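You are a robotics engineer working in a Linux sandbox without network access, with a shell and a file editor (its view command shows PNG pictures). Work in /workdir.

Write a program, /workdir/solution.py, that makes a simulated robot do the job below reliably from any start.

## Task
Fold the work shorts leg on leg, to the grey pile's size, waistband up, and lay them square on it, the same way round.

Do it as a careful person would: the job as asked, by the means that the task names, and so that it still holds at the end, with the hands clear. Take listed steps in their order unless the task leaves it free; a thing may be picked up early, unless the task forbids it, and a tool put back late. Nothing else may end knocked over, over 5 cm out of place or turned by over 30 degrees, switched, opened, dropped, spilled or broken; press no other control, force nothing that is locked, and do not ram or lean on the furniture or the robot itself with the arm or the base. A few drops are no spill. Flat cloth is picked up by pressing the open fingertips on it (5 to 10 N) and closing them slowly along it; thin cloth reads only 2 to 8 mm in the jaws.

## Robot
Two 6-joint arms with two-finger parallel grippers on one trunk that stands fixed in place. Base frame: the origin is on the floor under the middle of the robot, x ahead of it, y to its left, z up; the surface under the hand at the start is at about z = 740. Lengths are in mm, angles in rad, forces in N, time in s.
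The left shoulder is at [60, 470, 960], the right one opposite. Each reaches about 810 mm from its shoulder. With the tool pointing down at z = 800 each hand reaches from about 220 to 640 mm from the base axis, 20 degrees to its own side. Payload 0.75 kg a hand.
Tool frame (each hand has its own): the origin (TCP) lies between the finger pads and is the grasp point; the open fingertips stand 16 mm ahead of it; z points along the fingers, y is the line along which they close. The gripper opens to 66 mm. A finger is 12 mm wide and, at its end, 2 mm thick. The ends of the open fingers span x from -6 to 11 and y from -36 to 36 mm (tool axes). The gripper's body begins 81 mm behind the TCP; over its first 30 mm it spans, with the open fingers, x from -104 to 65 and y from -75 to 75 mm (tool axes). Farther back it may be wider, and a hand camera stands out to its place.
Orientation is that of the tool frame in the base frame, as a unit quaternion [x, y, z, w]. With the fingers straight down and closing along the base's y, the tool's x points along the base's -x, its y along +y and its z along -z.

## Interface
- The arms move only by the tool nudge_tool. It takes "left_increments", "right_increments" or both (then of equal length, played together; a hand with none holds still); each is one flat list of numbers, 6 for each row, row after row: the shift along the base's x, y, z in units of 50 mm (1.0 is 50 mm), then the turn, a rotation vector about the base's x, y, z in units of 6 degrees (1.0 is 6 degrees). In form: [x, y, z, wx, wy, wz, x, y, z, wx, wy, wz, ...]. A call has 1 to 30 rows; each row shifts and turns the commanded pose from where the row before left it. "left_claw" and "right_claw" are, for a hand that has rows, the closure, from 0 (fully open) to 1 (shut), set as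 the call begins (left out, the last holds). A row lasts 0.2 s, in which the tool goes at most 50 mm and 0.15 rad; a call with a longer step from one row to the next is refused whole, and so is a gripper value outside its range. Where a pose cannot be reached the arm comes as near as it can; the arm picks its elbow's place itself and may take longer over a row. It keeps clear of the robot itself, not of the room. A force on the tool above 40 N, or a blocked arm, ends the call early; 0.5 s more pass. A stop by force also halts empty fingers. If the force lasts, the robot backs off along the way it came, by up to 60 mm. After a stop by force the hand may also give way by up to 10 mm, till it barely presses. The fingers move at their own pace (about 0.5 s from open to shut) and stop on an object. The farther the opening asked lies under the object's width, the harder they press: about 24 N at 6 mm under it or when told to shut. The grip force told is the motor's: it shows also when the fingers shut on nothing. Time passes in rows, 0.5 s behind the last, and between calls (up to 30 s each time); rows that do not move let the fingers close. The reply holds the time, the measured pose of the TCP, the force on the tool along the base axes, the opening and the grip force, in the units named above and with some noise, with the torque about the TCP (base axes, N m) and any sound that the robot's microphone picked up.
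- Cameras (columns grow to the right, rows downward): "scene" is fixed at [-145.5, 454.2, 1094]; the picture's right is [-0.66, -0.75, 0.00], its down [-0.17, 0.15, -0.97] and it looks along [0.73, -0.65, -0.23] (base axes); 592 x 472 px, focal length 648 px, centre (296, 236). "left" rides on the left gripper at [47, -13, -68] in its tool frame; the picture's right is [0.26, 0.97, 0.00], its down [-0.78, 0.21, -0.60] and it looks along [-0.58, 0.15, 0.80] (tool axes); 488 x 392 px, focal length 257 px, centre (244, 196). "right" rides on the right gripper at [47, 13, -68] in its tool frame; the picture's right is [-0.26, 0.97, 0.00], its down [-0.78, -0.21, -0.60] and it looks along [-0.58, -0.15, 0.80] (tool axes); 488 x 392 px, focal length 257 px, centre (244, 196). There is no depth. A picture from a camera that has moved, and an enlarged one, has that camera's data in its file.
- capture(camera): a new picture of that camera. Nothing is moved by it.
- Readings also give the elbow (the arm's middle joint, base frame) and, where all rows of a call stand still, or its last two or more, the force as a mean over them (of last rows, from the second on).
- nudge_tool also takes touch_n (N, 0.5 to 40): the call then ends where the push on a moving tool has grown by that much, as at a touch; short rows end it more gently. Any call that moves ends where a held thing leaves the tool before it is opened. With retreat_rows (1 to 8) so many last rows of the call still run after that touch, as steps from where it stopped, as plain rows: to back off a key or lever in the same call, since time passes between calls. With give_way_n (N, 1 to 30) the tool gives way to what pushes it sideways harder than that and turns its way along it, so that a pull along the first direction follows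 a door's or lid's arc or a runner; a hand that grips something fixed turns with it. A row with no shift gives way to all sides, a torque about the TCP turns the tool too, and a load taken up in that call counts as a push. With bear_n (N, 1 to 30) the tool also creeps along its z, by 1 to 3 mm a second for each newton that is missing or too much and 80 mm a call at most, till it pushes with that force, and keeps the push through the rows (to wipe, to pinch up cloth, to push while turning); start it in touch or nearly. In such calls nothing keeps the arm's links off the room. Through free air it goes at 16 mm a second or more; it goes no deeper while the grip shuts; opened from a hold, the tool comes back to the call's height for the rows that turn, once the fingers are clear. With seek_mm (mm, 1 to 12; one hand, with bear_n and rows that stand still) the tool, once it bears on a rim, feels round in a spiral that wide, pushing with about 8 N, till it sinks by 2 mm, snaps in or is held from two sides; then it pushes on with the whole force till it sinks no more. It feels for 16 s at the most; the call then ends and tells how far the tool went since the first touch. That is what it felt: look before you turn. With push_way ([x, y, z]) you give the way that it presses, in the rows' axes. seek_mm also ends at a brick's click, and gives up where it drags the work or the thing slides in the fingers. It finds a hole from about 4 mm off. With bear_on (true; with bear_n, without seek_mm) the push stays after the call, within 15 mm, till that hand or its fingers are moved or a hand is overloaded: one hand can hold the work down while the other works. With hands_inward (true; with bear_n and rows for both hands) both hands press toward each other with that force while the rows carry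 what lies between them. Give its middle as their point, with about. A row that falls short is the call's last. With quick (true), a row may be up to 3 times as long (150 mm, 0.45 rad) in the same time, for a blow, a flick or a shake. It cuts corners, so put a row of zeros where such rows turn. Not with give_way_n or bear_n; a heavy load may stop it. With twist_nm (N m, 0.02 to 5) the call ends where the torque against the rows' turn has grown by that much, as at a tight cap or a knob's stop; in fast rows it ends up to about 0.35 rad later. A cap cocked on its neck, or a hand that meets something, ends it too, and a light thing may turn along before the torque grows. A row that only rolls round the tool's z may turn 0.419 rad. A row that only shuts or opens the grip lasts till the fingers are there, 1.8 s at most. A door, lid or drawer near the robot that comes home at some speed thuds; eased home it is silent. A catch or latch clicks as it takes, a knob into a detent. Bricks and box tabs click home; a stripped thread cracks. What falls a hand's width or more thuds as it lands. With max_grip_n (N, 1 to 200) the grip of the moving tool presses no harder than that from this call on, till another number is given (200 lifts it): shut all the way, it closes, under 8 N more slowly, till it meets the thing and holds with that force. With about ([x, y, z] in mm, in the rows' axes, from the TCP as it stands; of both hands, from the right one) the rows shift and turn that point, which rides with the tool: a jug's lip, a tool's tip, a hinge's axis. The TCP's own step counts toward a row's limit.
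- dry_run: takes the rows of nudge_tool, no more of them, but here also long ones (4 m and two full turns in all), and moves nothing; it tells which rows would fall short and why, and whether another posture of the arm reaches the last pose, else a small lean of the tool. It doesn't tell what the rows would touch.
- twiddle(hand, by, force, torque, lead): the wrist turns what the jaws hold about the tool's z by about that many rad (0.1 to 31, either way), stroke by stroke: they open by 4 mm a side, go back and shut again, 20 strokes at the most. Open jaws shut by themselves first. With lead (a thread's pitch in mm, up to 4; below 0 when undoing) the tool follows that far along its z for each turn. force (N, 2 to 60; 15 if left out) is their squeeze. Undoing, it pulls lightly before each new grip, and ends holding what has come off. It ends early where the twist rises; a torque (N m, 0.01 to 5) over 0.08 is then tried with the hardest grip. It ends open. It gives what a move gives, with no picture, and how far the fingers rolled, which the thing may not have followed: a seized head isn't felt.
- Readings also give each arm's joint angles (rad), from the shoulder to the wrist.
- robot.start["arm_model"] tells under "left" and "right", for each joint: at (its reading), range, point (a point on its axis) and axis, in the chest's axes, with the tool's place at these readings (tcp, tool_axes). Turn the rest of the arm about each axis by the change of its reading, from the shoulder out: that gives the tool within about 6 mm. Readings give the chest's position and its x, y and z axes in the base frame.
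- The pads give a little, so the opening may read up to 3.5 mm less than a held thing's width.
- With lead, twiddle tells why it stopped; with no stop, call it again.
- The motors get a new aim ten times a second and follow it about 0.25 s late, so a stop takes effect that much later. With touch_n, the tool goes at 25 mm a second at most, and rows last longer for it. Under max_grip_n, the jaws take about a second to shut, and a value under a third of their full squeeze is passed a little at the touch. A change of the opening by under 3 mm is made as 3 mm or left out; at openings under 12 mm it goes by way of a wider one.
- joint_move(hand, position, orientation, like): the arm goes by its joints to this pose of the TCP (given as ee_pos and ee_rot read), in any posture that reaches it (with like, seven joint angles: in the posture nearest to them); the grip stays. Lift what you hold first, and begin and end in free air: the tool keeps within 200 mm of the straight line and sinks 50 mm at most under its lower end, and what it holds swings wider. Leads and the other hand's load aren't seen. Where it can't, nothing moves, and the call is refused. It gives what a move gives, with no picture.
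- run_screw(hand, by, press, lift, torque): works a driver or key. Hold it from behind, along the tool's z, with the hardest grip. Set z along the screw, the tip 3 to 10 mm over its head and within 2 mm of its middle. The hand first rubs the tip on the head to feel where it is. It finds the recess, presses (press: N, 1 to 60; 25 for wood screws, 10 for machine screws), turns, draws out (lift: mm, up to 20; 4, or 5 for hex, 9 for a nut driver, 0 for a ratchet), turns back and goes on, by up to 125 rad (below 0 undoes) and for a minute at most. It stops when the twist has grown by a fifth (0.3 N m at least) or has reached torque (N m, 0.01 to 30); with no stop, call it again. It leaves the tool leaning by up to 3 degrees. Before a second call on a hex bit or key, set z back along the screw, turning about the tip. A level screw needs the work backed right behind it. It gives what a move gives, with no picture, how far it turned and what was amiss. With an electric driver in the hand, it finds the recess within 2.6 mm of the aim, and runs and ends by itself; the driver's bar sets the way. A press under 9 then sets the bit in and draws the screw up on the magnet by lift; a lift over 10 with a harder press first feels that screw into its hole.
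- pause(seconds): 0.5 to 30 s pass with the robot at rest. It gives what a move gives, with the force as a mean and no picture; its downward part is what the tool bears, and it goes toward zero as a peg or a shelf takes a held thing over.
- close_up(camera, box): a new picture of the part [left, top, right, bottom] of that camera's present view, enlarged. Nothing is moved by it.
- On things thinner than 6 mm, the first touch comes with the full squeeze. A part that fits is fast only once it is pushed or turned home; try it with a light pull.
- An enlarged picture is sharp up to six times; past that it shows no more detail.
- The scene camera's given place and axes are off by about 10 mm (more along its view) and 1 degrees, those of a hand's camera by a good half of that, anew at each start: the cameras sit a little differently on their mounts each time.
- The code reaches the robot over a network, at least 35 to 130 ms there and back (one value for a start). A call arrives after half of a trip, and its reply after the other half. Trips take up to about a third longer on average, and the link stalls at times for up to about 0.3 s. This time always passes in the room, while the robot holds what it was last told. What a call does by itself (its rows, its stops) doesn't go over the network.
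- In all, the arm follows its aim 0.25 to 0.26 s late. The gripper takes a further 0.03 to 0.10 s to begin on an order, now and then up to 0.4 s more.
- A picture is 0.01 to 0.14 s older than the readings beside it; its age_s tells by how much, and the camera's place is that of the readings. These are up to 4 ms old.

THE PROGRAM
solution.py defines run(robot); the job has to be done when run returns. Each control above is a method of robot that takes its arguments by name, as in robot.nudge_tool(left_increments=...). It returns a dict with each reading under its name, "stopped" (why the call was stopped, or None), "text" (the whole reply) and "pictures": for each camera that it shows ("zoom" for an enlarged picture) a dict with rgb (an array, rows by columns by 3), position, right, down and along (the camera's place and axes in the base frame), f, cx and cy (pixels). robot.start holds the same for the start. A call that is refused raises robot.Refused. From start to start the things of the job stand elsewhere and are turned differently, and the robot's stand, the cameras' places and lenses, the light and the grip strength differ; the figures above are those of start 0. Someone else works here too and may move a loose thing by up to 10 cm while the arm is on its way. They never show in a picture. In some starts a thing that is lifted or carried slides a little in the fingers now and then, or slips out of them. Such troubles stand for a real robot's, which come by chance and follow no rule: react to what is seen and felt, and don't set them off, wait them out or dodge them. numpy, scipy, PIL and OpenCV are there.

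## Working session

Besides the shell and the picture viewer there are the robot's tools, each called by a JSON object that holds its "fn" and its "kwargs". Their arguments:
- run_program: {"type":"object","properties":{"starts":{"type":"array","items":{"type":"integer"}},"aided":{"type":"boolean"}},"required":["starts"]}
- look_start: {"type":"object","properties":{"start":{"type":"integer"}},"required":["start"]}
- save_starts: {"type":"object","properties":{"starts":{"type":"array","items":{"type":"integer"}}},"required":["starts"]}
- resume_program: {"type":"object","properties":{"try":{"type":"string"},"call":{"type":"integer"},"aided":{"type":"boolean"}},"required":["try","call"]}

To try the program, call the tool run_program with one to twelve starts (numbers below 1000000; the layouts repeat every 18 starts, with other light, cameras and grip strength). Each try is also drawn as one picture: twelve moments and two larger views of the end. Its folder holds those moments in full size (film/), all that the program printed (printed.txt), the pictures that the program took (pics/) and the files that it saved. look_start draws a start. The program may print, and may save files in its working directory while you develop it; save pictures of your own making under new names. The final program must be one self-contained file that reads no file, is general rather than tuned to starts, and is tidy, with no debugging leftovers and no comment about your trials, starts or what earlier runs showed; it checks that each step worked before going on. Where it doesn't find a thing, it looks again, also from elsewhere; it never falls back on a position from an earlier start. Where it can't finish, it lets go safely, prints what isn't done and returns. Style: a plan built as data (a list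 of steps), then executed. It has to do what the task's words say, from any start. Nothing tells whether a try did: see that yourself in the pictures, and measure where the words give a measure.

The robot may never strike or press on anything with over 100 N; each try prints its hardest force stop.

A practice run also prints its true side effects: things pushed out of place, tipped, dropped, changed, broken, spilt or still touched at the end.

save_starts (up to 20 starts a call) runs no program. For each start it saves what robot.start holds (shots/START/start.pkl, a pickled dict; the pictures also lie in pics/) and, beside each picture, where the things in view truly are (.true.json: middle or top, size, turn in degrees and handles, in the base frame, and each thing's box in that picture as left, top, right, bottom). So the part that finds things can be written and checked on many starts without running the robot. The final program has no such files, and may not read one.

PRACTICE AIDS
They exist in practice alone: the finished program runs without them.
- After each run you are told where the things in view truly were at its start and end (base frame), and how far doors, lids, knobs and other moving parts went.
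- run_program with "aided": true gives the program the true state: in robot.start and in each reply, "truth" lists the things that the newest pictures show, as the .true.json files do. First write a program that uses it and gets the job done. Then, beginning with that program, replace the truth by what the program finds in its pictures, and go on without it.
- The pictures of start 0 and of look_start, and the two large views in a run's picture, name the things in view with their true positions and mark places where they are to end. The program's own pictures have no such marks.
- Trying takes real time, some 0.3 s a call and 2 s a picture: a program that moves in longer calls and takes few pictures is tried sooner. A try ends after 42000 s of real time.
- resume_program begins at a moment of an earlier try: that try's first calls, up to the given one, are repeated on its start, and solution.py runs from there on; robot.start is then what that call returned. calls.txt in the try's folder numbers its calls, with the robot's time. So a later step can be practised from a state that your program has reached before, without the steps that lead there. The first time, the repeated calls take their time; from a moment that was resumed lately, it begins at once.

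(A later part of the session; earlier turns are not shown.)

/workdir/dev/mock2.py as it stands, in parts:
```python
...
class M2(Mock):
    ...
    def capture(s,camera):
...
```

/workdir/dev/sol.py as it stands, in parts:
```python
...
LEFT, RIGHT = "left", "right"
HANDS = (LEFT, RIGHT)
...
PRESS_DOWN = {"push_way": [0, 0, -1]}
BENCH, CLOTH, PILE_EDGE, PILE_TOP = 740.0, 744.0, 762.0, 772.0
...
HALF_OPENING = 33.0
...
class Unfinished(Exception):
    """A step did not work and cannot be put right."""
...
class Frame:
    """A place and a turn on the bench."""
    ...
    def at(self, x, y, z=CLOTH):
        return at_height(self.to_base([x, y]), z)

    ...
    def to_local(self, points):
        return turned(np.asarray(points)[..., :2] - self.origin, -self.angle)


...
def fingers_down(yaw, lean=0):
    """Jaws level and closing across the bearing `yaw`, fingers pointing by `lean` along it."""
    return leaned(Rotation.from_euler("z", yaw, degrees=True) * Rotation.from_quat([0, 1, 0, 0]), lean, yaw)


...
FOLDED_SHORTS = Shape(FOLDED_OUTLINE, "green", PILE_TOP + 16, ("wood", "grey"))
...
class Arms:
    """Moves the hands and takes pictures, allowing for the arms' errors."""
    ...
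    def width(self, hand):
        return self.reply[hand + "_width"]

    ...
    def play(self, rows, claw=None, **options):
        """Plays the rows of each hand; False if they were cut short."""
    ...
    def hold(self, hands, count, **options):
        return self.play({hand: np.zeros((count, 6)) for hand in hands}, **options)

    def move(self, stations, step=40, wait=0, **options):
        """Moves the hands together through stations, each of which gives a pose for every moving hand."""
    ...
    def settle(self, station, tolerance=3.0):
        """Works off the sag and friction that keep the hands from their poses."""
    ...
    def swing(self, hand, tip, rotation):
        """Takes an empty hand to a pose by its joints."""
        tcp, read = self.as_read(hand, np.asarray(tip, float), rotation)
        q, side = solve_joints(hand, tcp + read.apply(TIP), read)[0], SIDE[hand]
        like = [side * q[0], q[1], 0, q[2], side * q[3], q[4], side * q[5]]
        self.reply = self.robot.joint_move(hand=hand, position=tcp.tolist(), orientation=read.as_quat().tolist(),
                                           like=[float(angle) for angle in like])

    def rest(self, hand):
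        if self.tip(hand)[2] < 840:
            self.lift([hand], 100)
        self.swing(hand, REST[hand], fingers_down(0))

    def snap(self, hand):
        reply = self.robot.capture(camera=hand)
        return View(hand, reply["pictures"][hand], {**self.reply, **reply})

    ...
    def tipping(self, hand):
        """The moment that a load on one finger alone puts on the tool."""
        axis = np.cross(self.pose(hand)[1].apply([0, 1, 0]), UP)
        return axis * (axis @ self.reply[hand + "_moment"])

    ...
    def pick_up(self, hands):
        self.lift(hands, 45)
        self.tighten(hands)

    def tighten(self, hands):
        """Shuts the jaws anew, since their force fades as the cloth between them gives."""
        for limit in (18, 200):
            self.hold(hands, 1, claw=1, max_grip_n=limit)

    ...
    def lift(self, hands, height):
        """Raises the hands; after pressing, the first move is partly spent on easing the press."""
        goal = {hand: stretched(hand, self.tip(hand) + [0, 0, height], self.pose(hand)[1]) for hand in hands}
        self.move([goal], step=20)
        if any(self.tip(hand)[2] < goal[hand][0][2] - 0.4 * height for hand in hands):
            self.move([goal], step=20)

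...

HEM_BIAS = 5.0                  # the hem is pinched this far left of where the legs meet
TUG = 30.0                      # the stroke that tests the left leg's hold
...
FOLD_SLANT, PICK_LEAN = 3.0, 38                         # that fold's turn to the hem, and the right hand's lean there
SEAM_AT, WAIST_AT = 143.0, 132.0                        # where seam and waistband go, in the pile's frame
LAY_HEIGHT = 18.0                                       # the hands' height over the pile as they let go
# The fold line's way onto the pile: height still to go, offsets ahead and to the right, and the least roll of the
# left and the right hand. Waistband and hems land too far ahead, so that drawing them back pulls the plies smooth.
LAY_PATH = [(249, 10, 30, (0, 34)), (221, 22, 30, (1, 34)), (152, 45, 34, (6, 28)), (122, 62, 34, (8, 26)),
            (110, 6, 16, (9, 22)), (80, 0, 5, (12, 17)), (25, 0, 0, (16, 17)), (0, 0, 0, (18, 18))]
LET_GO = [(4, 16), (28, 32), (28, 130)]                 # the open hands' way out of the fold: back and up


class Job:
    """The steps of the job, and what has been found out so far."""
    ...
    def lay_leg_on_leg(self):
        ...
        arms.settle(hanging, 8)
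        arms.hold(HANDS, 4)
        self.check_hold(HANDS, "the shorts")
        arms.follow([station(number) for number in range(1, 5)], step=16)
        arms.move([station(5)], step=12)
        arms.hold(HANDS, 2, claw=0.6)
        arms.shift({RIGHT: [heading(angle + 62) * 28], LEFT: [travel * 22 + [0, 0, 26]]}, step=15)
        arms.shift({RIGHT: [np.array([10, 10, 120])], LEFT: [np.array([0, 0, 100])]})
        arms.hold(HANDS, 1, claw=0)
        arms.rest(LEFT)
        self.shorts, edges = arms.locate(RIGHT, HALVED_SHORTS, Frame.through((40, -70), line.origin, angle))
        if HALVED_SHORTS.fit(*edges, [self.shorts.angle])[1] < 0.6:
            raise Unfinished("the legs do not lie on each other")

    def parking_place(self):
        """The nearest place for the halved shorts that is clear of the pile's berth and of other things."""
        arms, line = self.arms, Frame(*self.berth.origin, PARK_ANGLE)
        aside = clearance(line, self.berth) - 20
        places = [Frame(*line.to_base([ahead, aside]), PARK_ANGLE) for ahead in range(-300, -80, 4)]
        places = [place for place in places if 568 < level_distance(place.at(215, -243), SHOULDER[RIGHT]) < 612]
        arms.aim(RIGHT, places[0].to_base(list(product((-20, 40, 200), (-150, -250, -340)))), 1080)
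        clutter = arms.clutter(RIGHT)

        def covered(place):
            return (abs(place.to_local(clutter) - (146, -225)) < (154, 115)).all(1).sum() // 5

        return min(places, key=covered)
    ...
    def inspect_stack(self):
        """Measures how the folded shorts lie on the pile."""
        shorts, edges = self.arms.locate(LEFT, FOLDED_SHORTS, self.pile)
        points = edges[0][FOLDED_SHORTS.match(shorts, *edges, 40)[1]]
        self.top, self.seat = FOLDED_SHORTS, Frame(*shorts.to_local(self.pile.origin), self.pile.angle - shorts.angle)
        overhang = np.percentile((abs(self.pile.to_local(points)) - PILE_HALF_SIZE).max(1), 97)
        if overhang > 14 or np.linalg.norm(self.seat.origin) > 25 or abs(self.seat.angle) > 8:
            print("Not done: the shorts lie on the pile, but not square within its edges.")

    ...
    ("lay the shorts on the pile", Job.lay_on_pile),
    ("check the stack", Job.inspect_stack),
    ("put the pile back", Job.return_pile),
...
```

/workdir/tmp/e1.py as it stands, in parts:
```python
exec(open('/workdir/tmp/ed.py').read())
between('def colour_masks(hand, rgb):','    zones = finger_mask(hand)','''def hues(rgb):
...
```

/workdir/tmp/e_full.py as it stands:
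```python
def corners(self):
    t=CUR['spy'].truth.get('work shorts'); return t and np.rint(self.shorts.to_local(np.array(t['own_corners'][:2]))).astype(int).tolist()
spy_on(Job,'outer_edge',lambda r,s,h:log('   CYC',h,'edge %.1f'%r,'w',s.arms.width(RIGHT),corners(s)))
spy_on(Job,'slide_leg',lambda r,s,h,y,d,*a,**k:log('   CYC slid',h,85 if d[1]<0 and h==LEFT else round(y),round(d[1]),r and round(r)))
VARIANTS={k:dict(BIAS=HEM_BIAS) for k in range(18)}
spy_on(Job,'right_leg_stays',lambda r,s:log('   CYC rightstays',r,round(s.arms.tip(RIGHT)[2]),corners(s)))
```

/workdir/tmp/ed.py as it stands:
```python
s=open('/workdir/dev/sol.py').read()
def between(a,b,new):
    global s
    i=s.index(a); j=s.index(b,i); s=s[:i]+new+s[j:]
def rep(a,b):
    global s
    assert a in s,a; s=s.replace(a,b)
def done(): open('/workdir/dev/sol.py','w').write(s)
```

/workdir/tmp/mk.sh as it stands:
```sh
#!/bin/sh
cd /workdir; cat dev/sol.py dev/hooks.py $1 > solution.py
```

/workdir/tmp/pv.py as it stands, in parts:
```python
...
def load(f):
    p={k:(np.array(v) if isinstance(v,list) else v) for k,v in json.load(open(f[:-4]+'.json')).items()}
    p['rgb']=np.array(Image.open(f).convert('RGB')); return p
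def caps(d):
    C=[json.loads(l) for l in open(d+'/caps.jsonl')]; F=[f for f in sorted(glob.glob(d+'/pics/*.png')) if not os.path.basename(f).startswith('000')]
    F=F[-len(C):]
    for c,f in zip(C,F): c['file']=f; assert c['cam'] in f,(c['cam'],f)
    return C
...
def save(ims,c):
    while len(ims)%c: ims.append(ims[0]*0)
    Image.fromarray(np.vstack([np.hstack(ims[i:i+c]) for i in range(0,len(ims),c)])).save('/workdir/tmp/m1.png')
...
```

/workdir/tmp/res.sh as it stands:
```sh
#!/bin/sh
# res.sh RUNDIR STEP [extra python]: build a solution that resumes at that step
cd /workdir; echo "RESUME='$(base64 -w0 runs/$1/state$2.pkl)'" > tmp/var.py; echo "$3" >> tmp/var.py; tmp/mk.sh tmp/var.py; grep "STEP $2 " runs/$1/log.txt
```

View /workdir/tmp/m1.png

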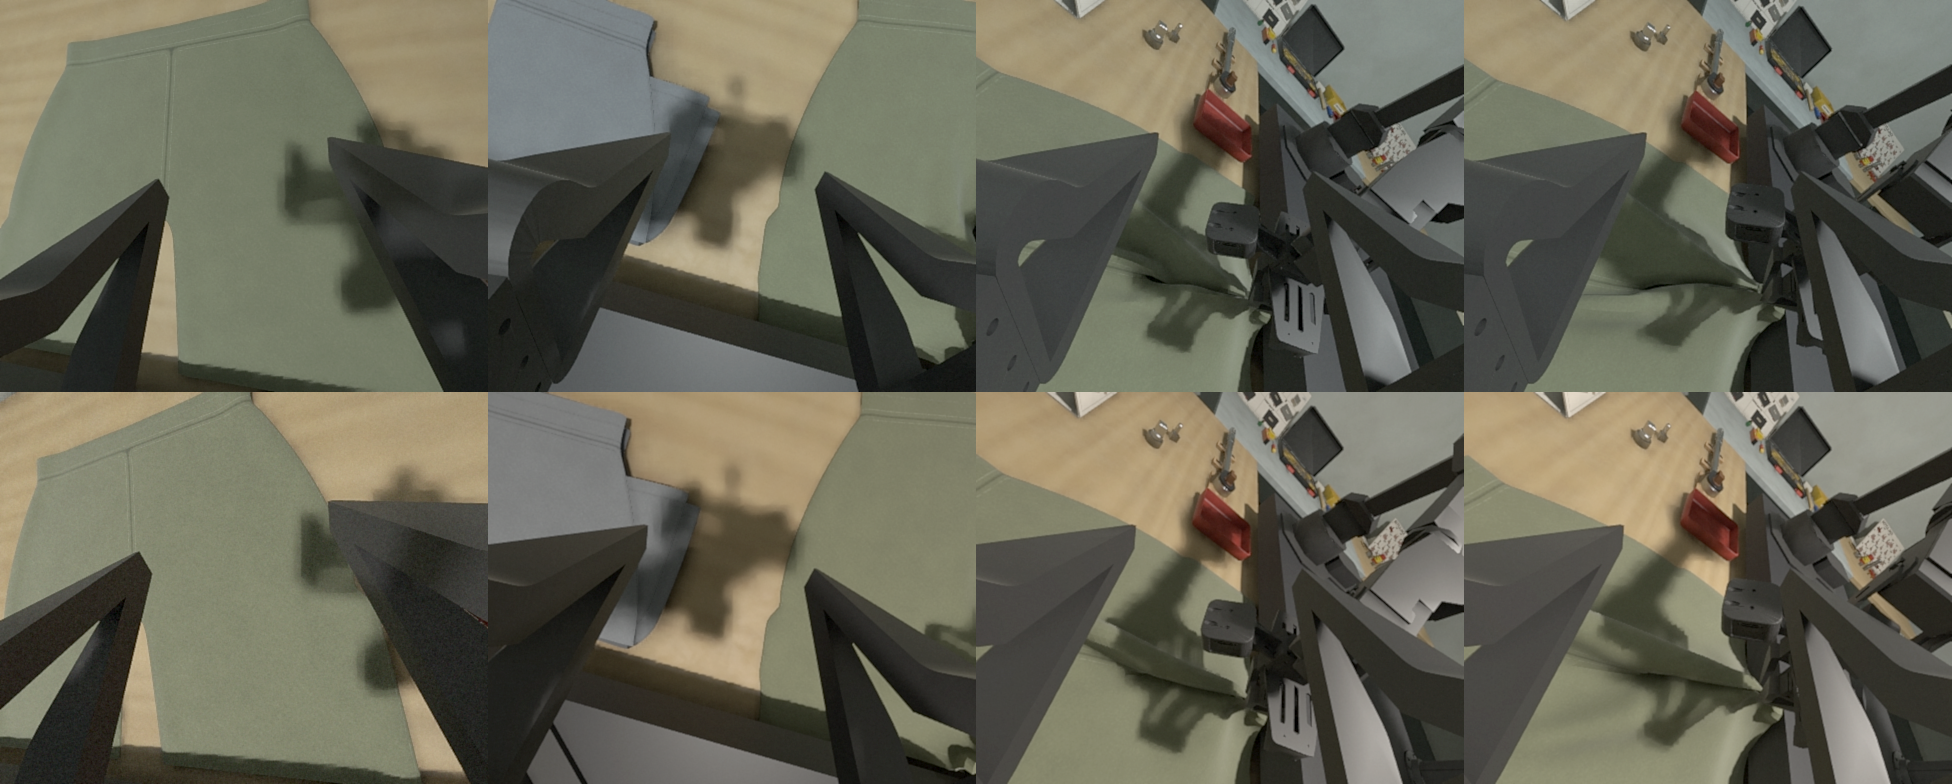

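```bash
cd /workdir && cat > tmp/e_bite.py <<'E'
def pinch(self,hands,force):
    job=CUR['job']
    def look(tag): self.snap(RIGHT); self.robot.capture(camera='scene'); log('   BITE',tag,self.width(RIGHT),corners(job))
    look('above')
    unloaded={hand:self.tipping(hand) for hand in hands}
    self.hold(hands,13,bear_n=force,**PRESS_DOWN)
    share={hand:(self.tipping(hand)-unloaded[hand])/(force*HALF_OPENING/1000) for hand in hands}
    if any(np.linalg.norm(share[hand])>0.4 for hand in hands):
        self.play({hand:np.outer(ROLL,np.r_[0,0,0,share[hand].clip(-1,1)/6]) for hand in hands},bear_n=force,**PRESS_DOWN)
    look('level')
    self.hold(hands,4,bear_n=force,claw=1,max_grip_n=19,**PRESS_DOWN); self.tighten(hands); look('shut')
    self.pick_up(hands); look('up'); raise Unfinished('x')
ROLL=[1,1,0,0]
Arms.pinch=pinch
Job.withdraw=lambda s:None
E
tmp/res.sh 090_start354 3 "$(cat tmp/e_full.py tmp/e_bite.py)"
```

```text
STEP 3 pinch_hem after call 31
```

{"fn": "resume_program", "kwargs": {"try": "090_start354", "call": 31, "aided": true}}

```text
start 354: the program ran to its end; ended at 66 s after 23 calls; force stops 0; side effects: shorts is still touched; picture: runs/091_start354/film.png
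truly, at the start (base frame, mm): work shorts middle [423.0, -50.0, 743.0], its own corners (two of the hem, then the upper outer ends) [[185.0, -367.0, 746.0], [185.0, 267.0, 746.0], [665.0, 148.0, 747.0], [664.0, -245.0, 750.0]], the middle of its top edge [665.0, -50.0, 743.0], 100% lying open; scrap tray middle [280.0, -470.0, 756.0], turned -90.0 degrees; folded shorts middle [374.0, 437.0, 764.0], turned -93.0 degrees
truly, at the end (base frame, mm): work shorts middle [408.0, -67.0, 747.0], its own corners (two of the hem, then the upper outer ends) [[162.0, -321.0, 742.0], [130.0, 153.0, 743.0], [624.0, 146.0, 746.0], [651.0, -247.0, 749.0]], the middle of its top edge [658.0, -50.0, 743.0], 91% lying open; folded shorts middle [374.0, 437.0, 764.0], turned -93.0 degrees; folded shorts middle [368.0, 443.0, 748.0], turned -96.0 degrees; scrap tray middle [280.0, -470.0, 756.0], turned -90.0 degrees
FAIL take the hem x
```

```bash
cd /workdir && grep "BITE\|bear_n" $(ls -d runs/* | tail -1)/log.txt | cut -c1-150; tmp/res.sh 090_start353 3 "$(cat tmp/e_full.py tmp/e_bite.py)"
```

```text
   BITE above 66.0 [[2, -318], [-35, 240]]
#8 t=54 n bear_n=18 r [228.5 -76.6 742.8] F=[-0. -3. 17.] w=66.0 g=0.0 roll=0.1 M=-0.61 
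#9 t=55 n bear_n=18 r [229.1 -76.1 742.7] F=[-2. -7. 18.] w=65.5 g=0.1 roll=-0.9 M=0.48 
   BITE level 65.5 [[2, -317], [-35, 240]]
#12 t=59 n right_claw=1,bear_n=18,max_grip_n=19 r [229.8 -72.7 742.7] F=[-0. -2. 17.] w=7.3 g=17.1 roll=-0.8 M=-0.01 
   BITE shut 6.2 [[-15, -278], [-44, 220]]
   BITE up 5.2 [[-21, -271], [-55, 203]]
STEP 3 pinch_hem after call 33
```

{"fn": "resume_program", "kwargs": {"try": "090_start353", "call": 33, "aided": true}}

```text
start 353: the program ran to its end; ended at 63 s after 23 calls; force stops 0; side effects: shorts is still touched; picture: runs/092_start353/film.png
truly, at the start (base frame, mm): work shorts middle [423.0, 0.0, 743.0], its own corners (two of the hem, then the upper outer ends) [[185.0, -317.0, 746.0], [185.0, 317.0, 746.0], [665.0, 198.0, 747.0], [664.0, -195.0, 750.0]], the middle of its top edge [665.0, 0.0, 743.0], 100% lying open; scrap tray middle [280.0, -420.0, 756.0], turned -90.0 degrees
truly, at the end (base frame, mm): work shorts middle [411.0, -17.0, 746.0], its own corners (two of the hem, then the upper outer ends) [[167.0, -273.0, 749.0], [135.0, 205.0, 747.0], [627.0, 196.0, 748.0], [655.0, -197.0, 750.0]], the middle of its top edge [660.0, -1.0, 743.0], 92% lying open; folded shorts middle [357.0, 505.0, 764.0], turned -90.0 degrees; folded shorts middle [351.0, 511.0, 748.0], turned -92.0 degrees; scrap tray middle [280.0, -420.0, 756.0], turned -90.0 degrees
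FAIL take the hem x
```

```bash
cd /workdir && grep "BITE\|bear_n" $(ls -d runs/* | tail -1)/log.txt | cut -c1-150; cp dev/sol.py solution.py; cat > tmp/t.py <<'E'
import sys,pickle; sys.path.insert(0,'tmp')
from pv import *
ims=[]
for d in sys.argv[1:]:
    for c in caps(d):
      if c['cam']=='right':
        im=load(c['file'])['rgb']; ims.append((255*(im/255)**.65).astype('u1'))
save(ims,4)
E
python3 tmp/t.py runs/091_* runs/092_*
```

```text
   BITE above 66.0 [[0, -317], [-40, 240]]
#8 t=53 n bear_n=18 r [232.2 -27.  745.4] F=[-1. -6. 18.] w=66.0 g=0.1 roll=0.5 M=-0.56 
#9 t=55 n bear_n=18 r [233.  -26.  745.2] F=[-3. -8. 18.] w=65.3 g=0.0 roll=-0.5 M=0.41 
   BITE level 65.3 [[0, -315], [-40, 240]]
#12 t=58 n right_claw=1,bear_n=18,max_grip_n=19 r [234.4 -23.  745.2] F=[-0.  0. 20.] w=3.7 g=21.0 roll=0.1 M=-0.15 
   BITE shut 3.7 [[-17, -277], [-47, 216]]
   BITE up 3.5 [[-19, -273], [-53, 205]]
```

View /workdir/tmp/m1.png

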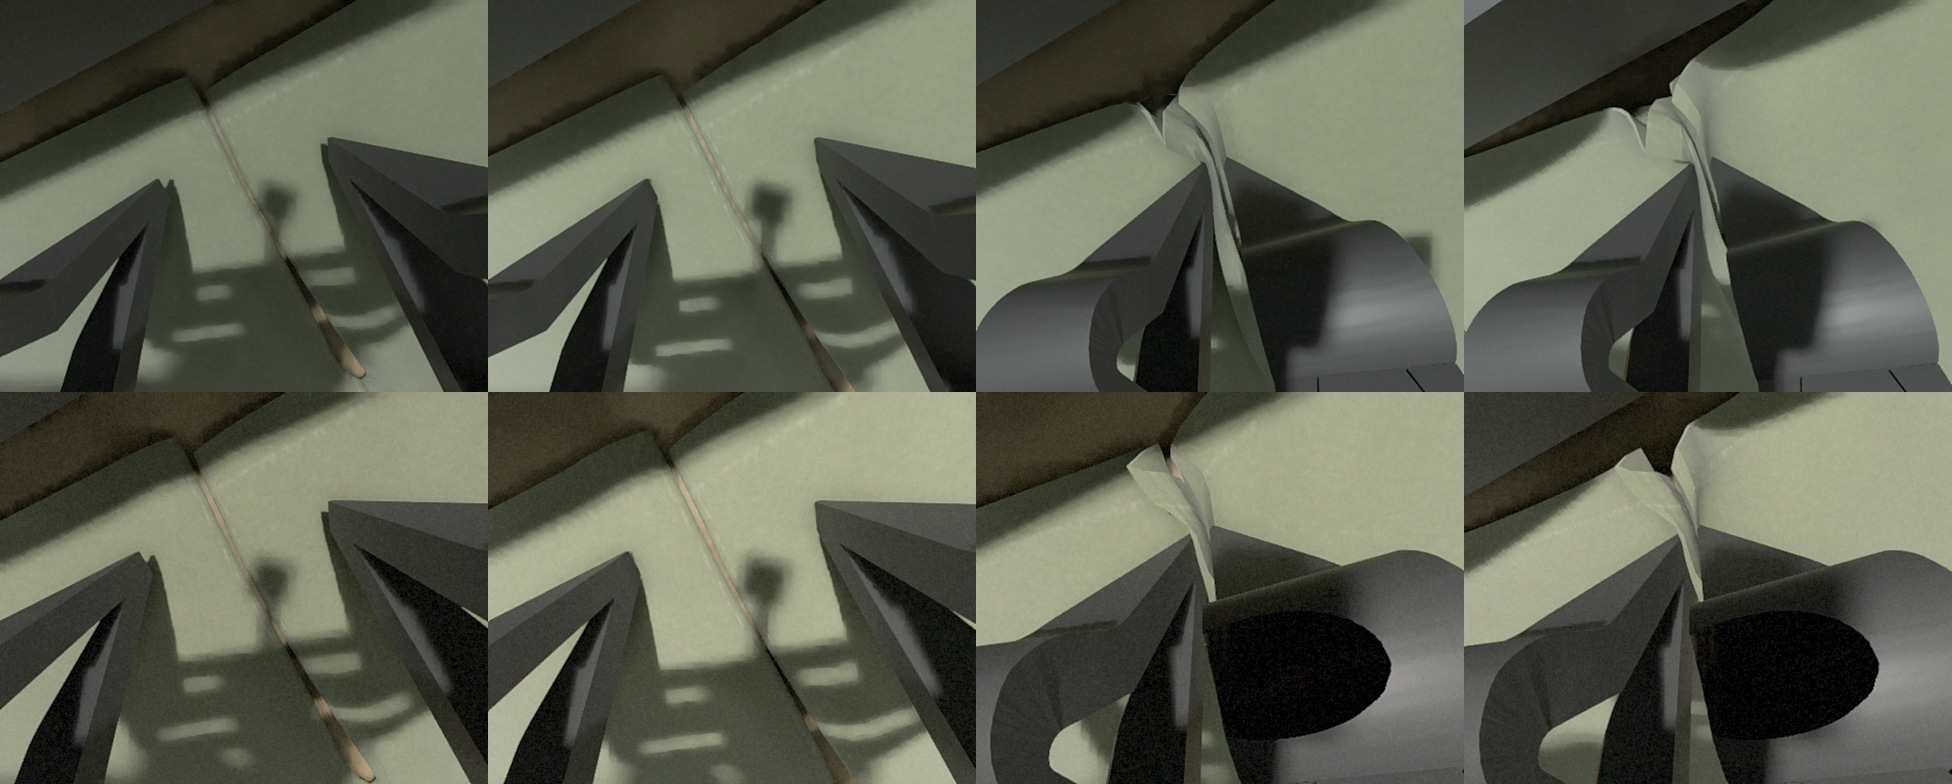

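```bash
cd /workdir && for d in runs/090_* runs/089*; do echo ${d#runs/} $(grep "rightstays" $d/log.txt | tail -1| sed 's/.*stays//') $(grep "CYC left edge" $d/log.txt | tail -1 | sed 's/.* w//') $(grep HALVED $d/log.txt | sed 's/.*) //; s/ top.*//; s/, / /g'); done; grep -c UNPINCH runs/05[3-6]_*/log.txt runs/072*/log.txt runs/082*/log.txt | grep -v ':0'; for d in runs/05[1-5]_*; do echo ${d#runs/} $(head -1 $d/log.txt) $(grep "CYC left edge" $d/log.txt | sed -n 2p | sed 's/.* w//') $(grep -c UNPINCH $d/log.txt); done | cut -c1-120
```

```text
090_start347 False 835 [[-37, -237], [-64, 175]] 3.3 [[-26, -259], [-54, 207]] [[7 -321] [7 -307] [470 -185] [478 -189]] neck [472. 5.] [[7 -318] [5 -301] [468 -188] [473 -193]] neck [465. 3.]
090_start348 False 834 [[-42, -237], [-58, 184]] 3.4 [[-29, -262], [-47, 210]] [[-7 -295] [-8 -297] [456 -185] [466 -194]] neck [465. -2.] [[-9 -308] [-9 -304] [448 -193] [457 -205]] neck [456. -10.]
090_start349 False 832 [[-43, -243], [-71, 178]] 7.8 [[-28, -265], [-61, 207]] [[0 -308] [-2 -294] [464 -177] [472 -180]] neck [466. 14.] [[3 -308] [-3 -290] [458 -181] [466 -184]] neck [457. 9.]
090_start350 False 836 [[-44, -226], [-76, 156]] 5.5 [[-30, -257], [-65, 188]] [[-7 -310] [-4 -276] [454 -176] [468 -177]] neck [456. 5.] [[0 -315] [-3 -271] [453 -190] [464 -192]] neck [459. -5.]
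090_start351 False 834 [[-41, -240], [-67, 171]] 3.5 [[-28, -262], [-56, 203]] [[2 -307] [3 -285] [472 -168] [476 -190]] neck [474. 1.] [[6 -309] [7 -288] [469 -170] [470 -195]] neck [467. -1.]
090_start352 False 837 [[-40, -239], [-61, 176]] 5.9 [[-24, -264], [-49, 207]] [[1 -314] [1 -306] [471 -171] [475 -190]] neck [463. 5.] [[6 -316] [5 -309] [466 -183] [467 -202]] neck [462. -7.]
090_start353 False 835 [[-45, -242], [-69, 172]] 6.2 [[-27, -267], [-57, 203]] [[10 -303] [-4 -297] [472 -178] [475 -181]] neck [465. 12.] [[14 -307] [0 -301] [468 -186] [471 -189]] neck [465. 6.]
090_start354 False 834 [[-28, -256], [-63, 172]] 4.4 [[-13, -279], [-52, 203]]
090_start355 False 834 [[-37, -249], [-61, 173]] 3.3 [[-23, -270], [-53, 201]] [[4 -298] [4 -292] [461 -171] [471 -178]] neck [468. 11.] [[7 -308] [4 -296] [457 -173] [466 -187]] neck [458. 6.]
090_start356 False 834 [[-41, -243], [-71, 174]] 3.4 [[-27, -263], [-58, 204]] [[1 -293] [5 -296] [471 -167] [473 -182]] neck [466. 9.] [[7 -300] [10 -302] [462 -171] [465 -187]] neck [455. 6.]
090_start358 False 833 [[-33, -243], [-69, 172]] 3.5 [[-18, -266], [-57, 202]] [[11 -309] [6 -297] [469 -182] [480 -184]] neck [476. 8.] [[14 -311] [7 -297] [467 -182] [474 -185]] neck [467. 10.]
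090_start364 False 834 [[-43, -237], [-69, 184]] 7.7 [[-29, -258], [-58, 210]] [[-2 -310] [2 -296] [469 -171] [475 -183]] neck [461. 12.] [[2 -312] [2 -295] [464 -180] [471 -192]] neck [463. 4.]
089_start336 False 833 [[-29, -247], [-78, 145]] 4.5 [[-18, -269], [-69, 179]] [[32 -325] [-1 -290] [464 -186] [489 -161]] neck [474. 8.]
runs/053_start139/log.txt:4
runs/053_start142/log.txt:2
runs/053_start161/log.txt:1
runs/053_start162/log.txt:1
runs/053_start163/log.txt:1
runs/053_start164/log.txt:1
runs/053_start165/log.txt:1
runs/053_start166/log.txt:2
runs/053_start168/log.txt:1
runs/053_start169/log.txt:1
runs/054_start171/log.txt:4
runs/054_start172/log.txt:2
runs/054_start174/log.txt:2
runs/054_start176/log.txt:1
runs/054_start178/log.txt:2
runs/054_start179/log.txt:4
runs/054_start187/log.txt:2
runs/054_start189/log.txt:2
runs/054_start192/log.txt:1
runs/054_start194/log.txt:2
runs/054_start196/log.txt:1
runs/054_start197/log.txt:2
runs/055_start198/log.txt:2
runs/055_start200/log.txt:1
runs/055_start202/log.txt:2
runs/055_start204/log.txt:2
runs/055_start205/log.txt:1
runs/055_start207/log.txt:2
runs/055_start208/log.txt:1
runs/055_start210/log.txt:1
runs/055_start211/log.txt:1
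runs/055_start212/log.txt:1
runs/055_start214/log.txt:1
runs/055_start215/log.txt:1
runs/056_start222/log.txt:1
051_start139 START 8 None 0
052_start142 START 8 None 0
053_start139 START 8 {'DRAWN_IN': (99, 10, 5, 0)} 4.3 [[-27, -265], [-56, 202]] 4
053_start142 START 8 {'DRAWN_IN': (99, 10, 5, 0)} 3.4 [[-18, -269], [-55, 200]] 2
053_start161 START 11 {'DRAWN_IN': (99, 10, 5, 0)} 4.8 [[-23, -268], [-58, 238]] 1
053_start162 START 3 {'DRAWN_IN': (99, 10, 5, 0)} 3.7 [[-31, -271], [-59, 195]] 1
053_start163 START 16 None 66.1 [[-19, -312], [-42, 250]] 1
053_start164 START 0 {'DRAWN_IN': (99, 10, 5, 0)} 3.5 [[-18, -266], [-57, 200]] 1
053_start165 START 5 {'DRAWN_IN': (99, 10, 5, 0)} 3.5 [[-24, -264], [-55, 204]] 1
053_start166 START 11 {'DRAWN_IN': (99, 10, 5, 0)} 3.6 [[-29, -260], [-64, 203]] 2
053_start168 START 6 {'DRAWN_IN': (99, 10, 5, 0)} 7.0 [[-34, -267], [-53, 205]] 1
053_start169 START 7 {'DRAWN_IN': (99, 10, 5, 0)} 6.2 [[-29, -264], [-65, 204]] 1
054_start171 START 7 {'DRAWN_IN': (99, 10, 5, 0), 'BIAS': 12} 3.6 [[-11, -291], [-62, 195]] 4
054_start172 START 0 {'DRAWN_IN': (99, 10, 5, 0), 'BIAS': 6} 3.5 [[-23, -266], [-52, 206]] 2
054_start174 START 1 {'DRAWN_IN': (99, 10, 5, 0), 'BIAS': 12} 3.0 [[-11, -288], [-59, 194]] 2
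054_start176 START 2 {'DRAWN_IN': (99, 10, 5, 0), 'BIAS': 6} 3.8 [[-27, -262], [-58, 206]] 1
054_start178 START 7 {'DRAWN_IN': (99, 10, 5, 0), 'BIAS': 12} 66.0 [[12, -319], [-56, 199]] 2
054_start179 START 0 {'DRAWN_IN': (99, 10, 5, 0), 'BIAS': 6} 3.1 [[-29, -258], [-50, 209]] 4
054_start187 START 7 {'DRAWN_IN': (99, 10, 5, 0), 'BIAS': 12} 3.1 [[-18, -284], [-66, 200]] 2
054_start189 START 2 {'DRAWN_IN': (99, 10, 5, 0), 'BIAS': 6} 7.8 [[-27, -265], [-55, 207]] 2
054_start192 START 9 {'DRAWN_IN': (99, 10, 5, 0), 'BIAS': 12} 3.5 [[-12, -282], [-54, 196]] 1
054_start194 START 7 {'DRAWN_IN': (99, 10, 5, 0), 'BIAS': 12} 65.9 [[5, -322], [-53, 204]] 2
054_start196 START 0 {'DRAWN_IN': (99, 10, 5, 0), 'BIAS': 6} 6.5 [[-23, -262], [-63, 191]] 1
054_start197 START 6 {'DRAWN_IN': (99, 10, 5, 0), 'BIAS': 6} 3.6 [[-31, -255], [-62, 209]] 2
055_start198 START 16 {'DRAWN_IN': (99, 10, 5, 0), 'BIAS': 5} 3.5 [[-28, -266], [-55, 204]] 2
055_start200 START 7 {'DRAWN_IN': (99, 10, 5, 0), 'BIAS': 5} 3.9 [[-20, -262], [-55, 207]] 1
055_start202 START 0 {'DRAWN_IN': (99, 10, 5, 0), 'BIAS': 5} 8.0 [[-30, -261], [-61, 214]] 2
055_start204 START 11 {'DRAWN_IN': (99, 10, 5, 0), 'BIAS': 5} 3.3 [[-30, -261], [-45, 211]] 2
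055_start205 START 10 {'DRAWN_IN': (99, 10, 5, 0), 'BIAS': 5} 3.6 [[-29, -263], [-55, 210]] 1
055_start207 START 16 {'DRAWN_IN': (99, 10, 5, 0), 'BIAS': 5} 7.1 [[-25, -262], [-54, 209]] 2
055_start208 START 11 {'DRAWN_IN': (99, 10, 5, 0), 'BIAS': 5} 3.4 [[-22, -266], [-52, 203]] 1
055_start210 START 7 {'DRAWN_IN': (99, 10, 5, 0), 'BIAS': 5} 7.2 [[-23, -265], [-56, 203]] 1
055_start211 START 0 {'DRAWN_IN': (99, 10, 5, 0), 'BIAS': 5} 3.4 [[-23, -265], [-52, 205]] 1
055_start212 START 16 {'DRAWN_IN': (99, 10, 5, 0), 'BIAS': 5} 8.0 [[-26, -263], [-57, 207]] 1
055_start214 START 7 {'DRAWN_IN': (99, 10, 5, 0), 'BIAS': 5} 3.6 [[-21, -265], [-58, 201]] 1
055_start215 START 5 {'DRAWN_IN': (99, 10, 5, 0), 'BIAS': 5} 3.6 [[-32, -257], [-66, 203]] 1
```

```bash
cd /workdir && python3 -c "
import cv2,numpy as np,glob
N=(347,348,351,355,358,364)
rows=[np.hstack([cv2.imread('runs/090_start%d/top_%s.png'%(n,t)) for n in N]) for t in ('a','press')]
cv2.imwrite('tmp/m1.png',cv2.resize(np.vstack(rows),None,fx=.8,fy=.8,interpolation=cv2.INTER_AREA))"; grep -h "GRIPS\|PICKED\|INPILE the" runs/090_start35[158]/log.txt | grep -v "PICKED \[[0-9.]*\]" | cut -c1-220
```

```text
   PICKED [6.4, 6.4]
   GRIPS {'left': -36.0, 'right': np.float64(-222.33046696565702)} {'right': np.float64(-6.0), 'left': np.float64(0.0)}
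   INPILE the shorts corners [[126, -165], [165, -139], [187, 122], [85, 104]] own [[126, -165], [146, -141], [141, -42], [184, -79]] neck [193, 115] top 1064.0
   PICKED [6.4, 6.3]
   GRIPS {'left': -36.0, 'right': np.float64(-224.7618480505518)} {'right': np.float64(-6.0), 'left': np.float64(2.0)}
   INPILE the shorts corners [[103, -150], [182, -129], [187, 108], [76, 97]] own [[103, -150], [137, -144], [146, -69], [206, -87]] neck [187, 108] top 1067.0
   PICKED [6.6, 6.7]
   GRIPS {'left': -36.0, 'right': np.float64(-230.2227319047737)} {'right': np.float64(-4.0), 'left': np.float64(0.0)}
   INPILE the shorts corners [[117, -156], [173, -131], [202, 137], [98, 112]] own [[117, -156], [137, -137], [159, -34], [193, -57]] neck [202, 137] top 1076.0
```

View /workdir/tmp/m1.png

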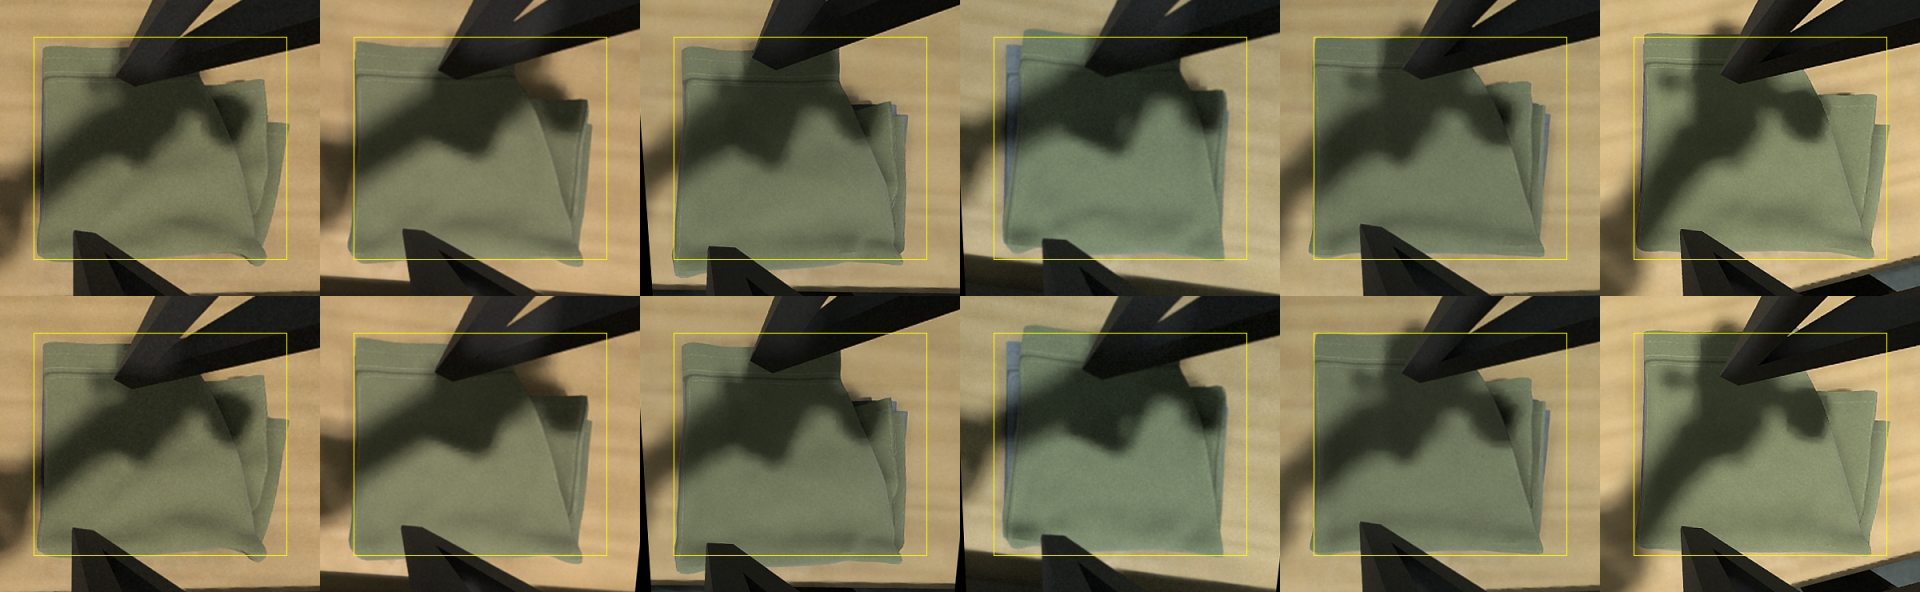

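```bash
cd /workdir && python3 - <<'E'
exec(open('/workdir/tmp/ed.py').read())
between('# The fold line\'s way onto the pile','LET_GO =','''# The fold line's way onto the pile: height still to go, offsets ahead and to the right, and the least roll of the
# left and the right hand, which swings the hanging cloth ahead.
LAY_PATH = [(249, 10, 33, (0, 34)), (221, 22, 33, (1, 34)), (152, 44, 37, (6, 28)), (136, 5, 16, (8, 23)),
            (80, 0, 4, (12, 17)), (25, 0, 0, (16, 17)), (0, 0, 0, (18, 18))]
''')
rep('SEAM_AT, WAIST_AT = 143.0, 132.0','SEAM_AT, WAIST_AT = 148.0, 131.0')
rep('HEM_BIAS = 5.0','HEM_BIAS = 3.0')
rep('''# the open hands' way out of the fold: back and up
''','''# the open hands' way out of the fold: back and up
PATS = [(-85, 70), (-85, -60)]                          # where the fold is patted down, in the pile's frame
''')
rep('''        arms.hold(HANDS, 1, claw=0)
        arms.rest(RIGHT)

    def inspect_stack''','''        arms.hold(HANDS, 1, claw=0)
        self.top = FOLDED_SHORTS
        arms.rest(RIGHT)

    def pat_fold(self):
        """Pats down the pleats that the fingers leave along the fold."""
        arms, pile = self.arms, self.pile
        rotation = fingers_down(pile.angle)
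        arms.swing(LEFT, pile.at(*PATS[0], PILE_TOP + 120), rotation)
        for spot in PATS:
            over, down = ({LEFT: (pile.at(*spot, PILE_TOP + height), rotation)} for height in (65, 10))
            arms.move([over], step=25)
            arms.settle(over, 4)
            arms.move([down], step=12, wait=2)
            arms.move([over], step=20)
        arms.lift([LEFT], 60)

    def inspect_stack''')
rep('''        self.top, self.seat = FOLDED_SHORTS, Frame(*shorts.to_local(self.pile.origin), self.pile.angle - shorts.angle)''','''        self.seat = Frame(*shorts.to_local(self.pile.origin), self.pile.angle - shorts.angle)''')
rep('''    ("check the stack"''','''    ("pat the fold flat", Job.pat_fold),
    ("check the stack"''')
done()
E
awk 'length>120' dev/sol.py; for d in runs/090_*; do sed -n '/PAT a/,/PAT press/p' $d/log.txt | grep -o "F=\[[^]]*\]" | awk '{gsub(/[^-0-9. ]/,""); if($NF+0>m)m=$NF+0} END{printf "%s ",m}'; done; echo; tmp/mk.sh tmp/e_full.py; timeout 560 python3 dev/mock2.py 4 13 2>&1 | grep -v "right table" | tail -12 | cut -c1-200; cp dev/sol.py solution.py; cp dev/sol.py dev/sol_093.py; python3 -m pyflakes solution.py 2>&1 | head
```

```text
3 3 4 9 7 3 3  5 5 2 2 
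start 4
  time 326 calls 190
   BERTH (501,531,0.0) (424,202,-18.0)
start 13
  call 66: hands near 15 [529.5   6.9 864.8] [260.2  15.7 961.8]
  call 67: hands near 20 [529.7   6.7 834.9] [260.2  15.7 961.8]
  time 331 calls 193
   BERTH (336,490,2.1) (389,134,8.0)
python3.13: No module named pyflakes
```

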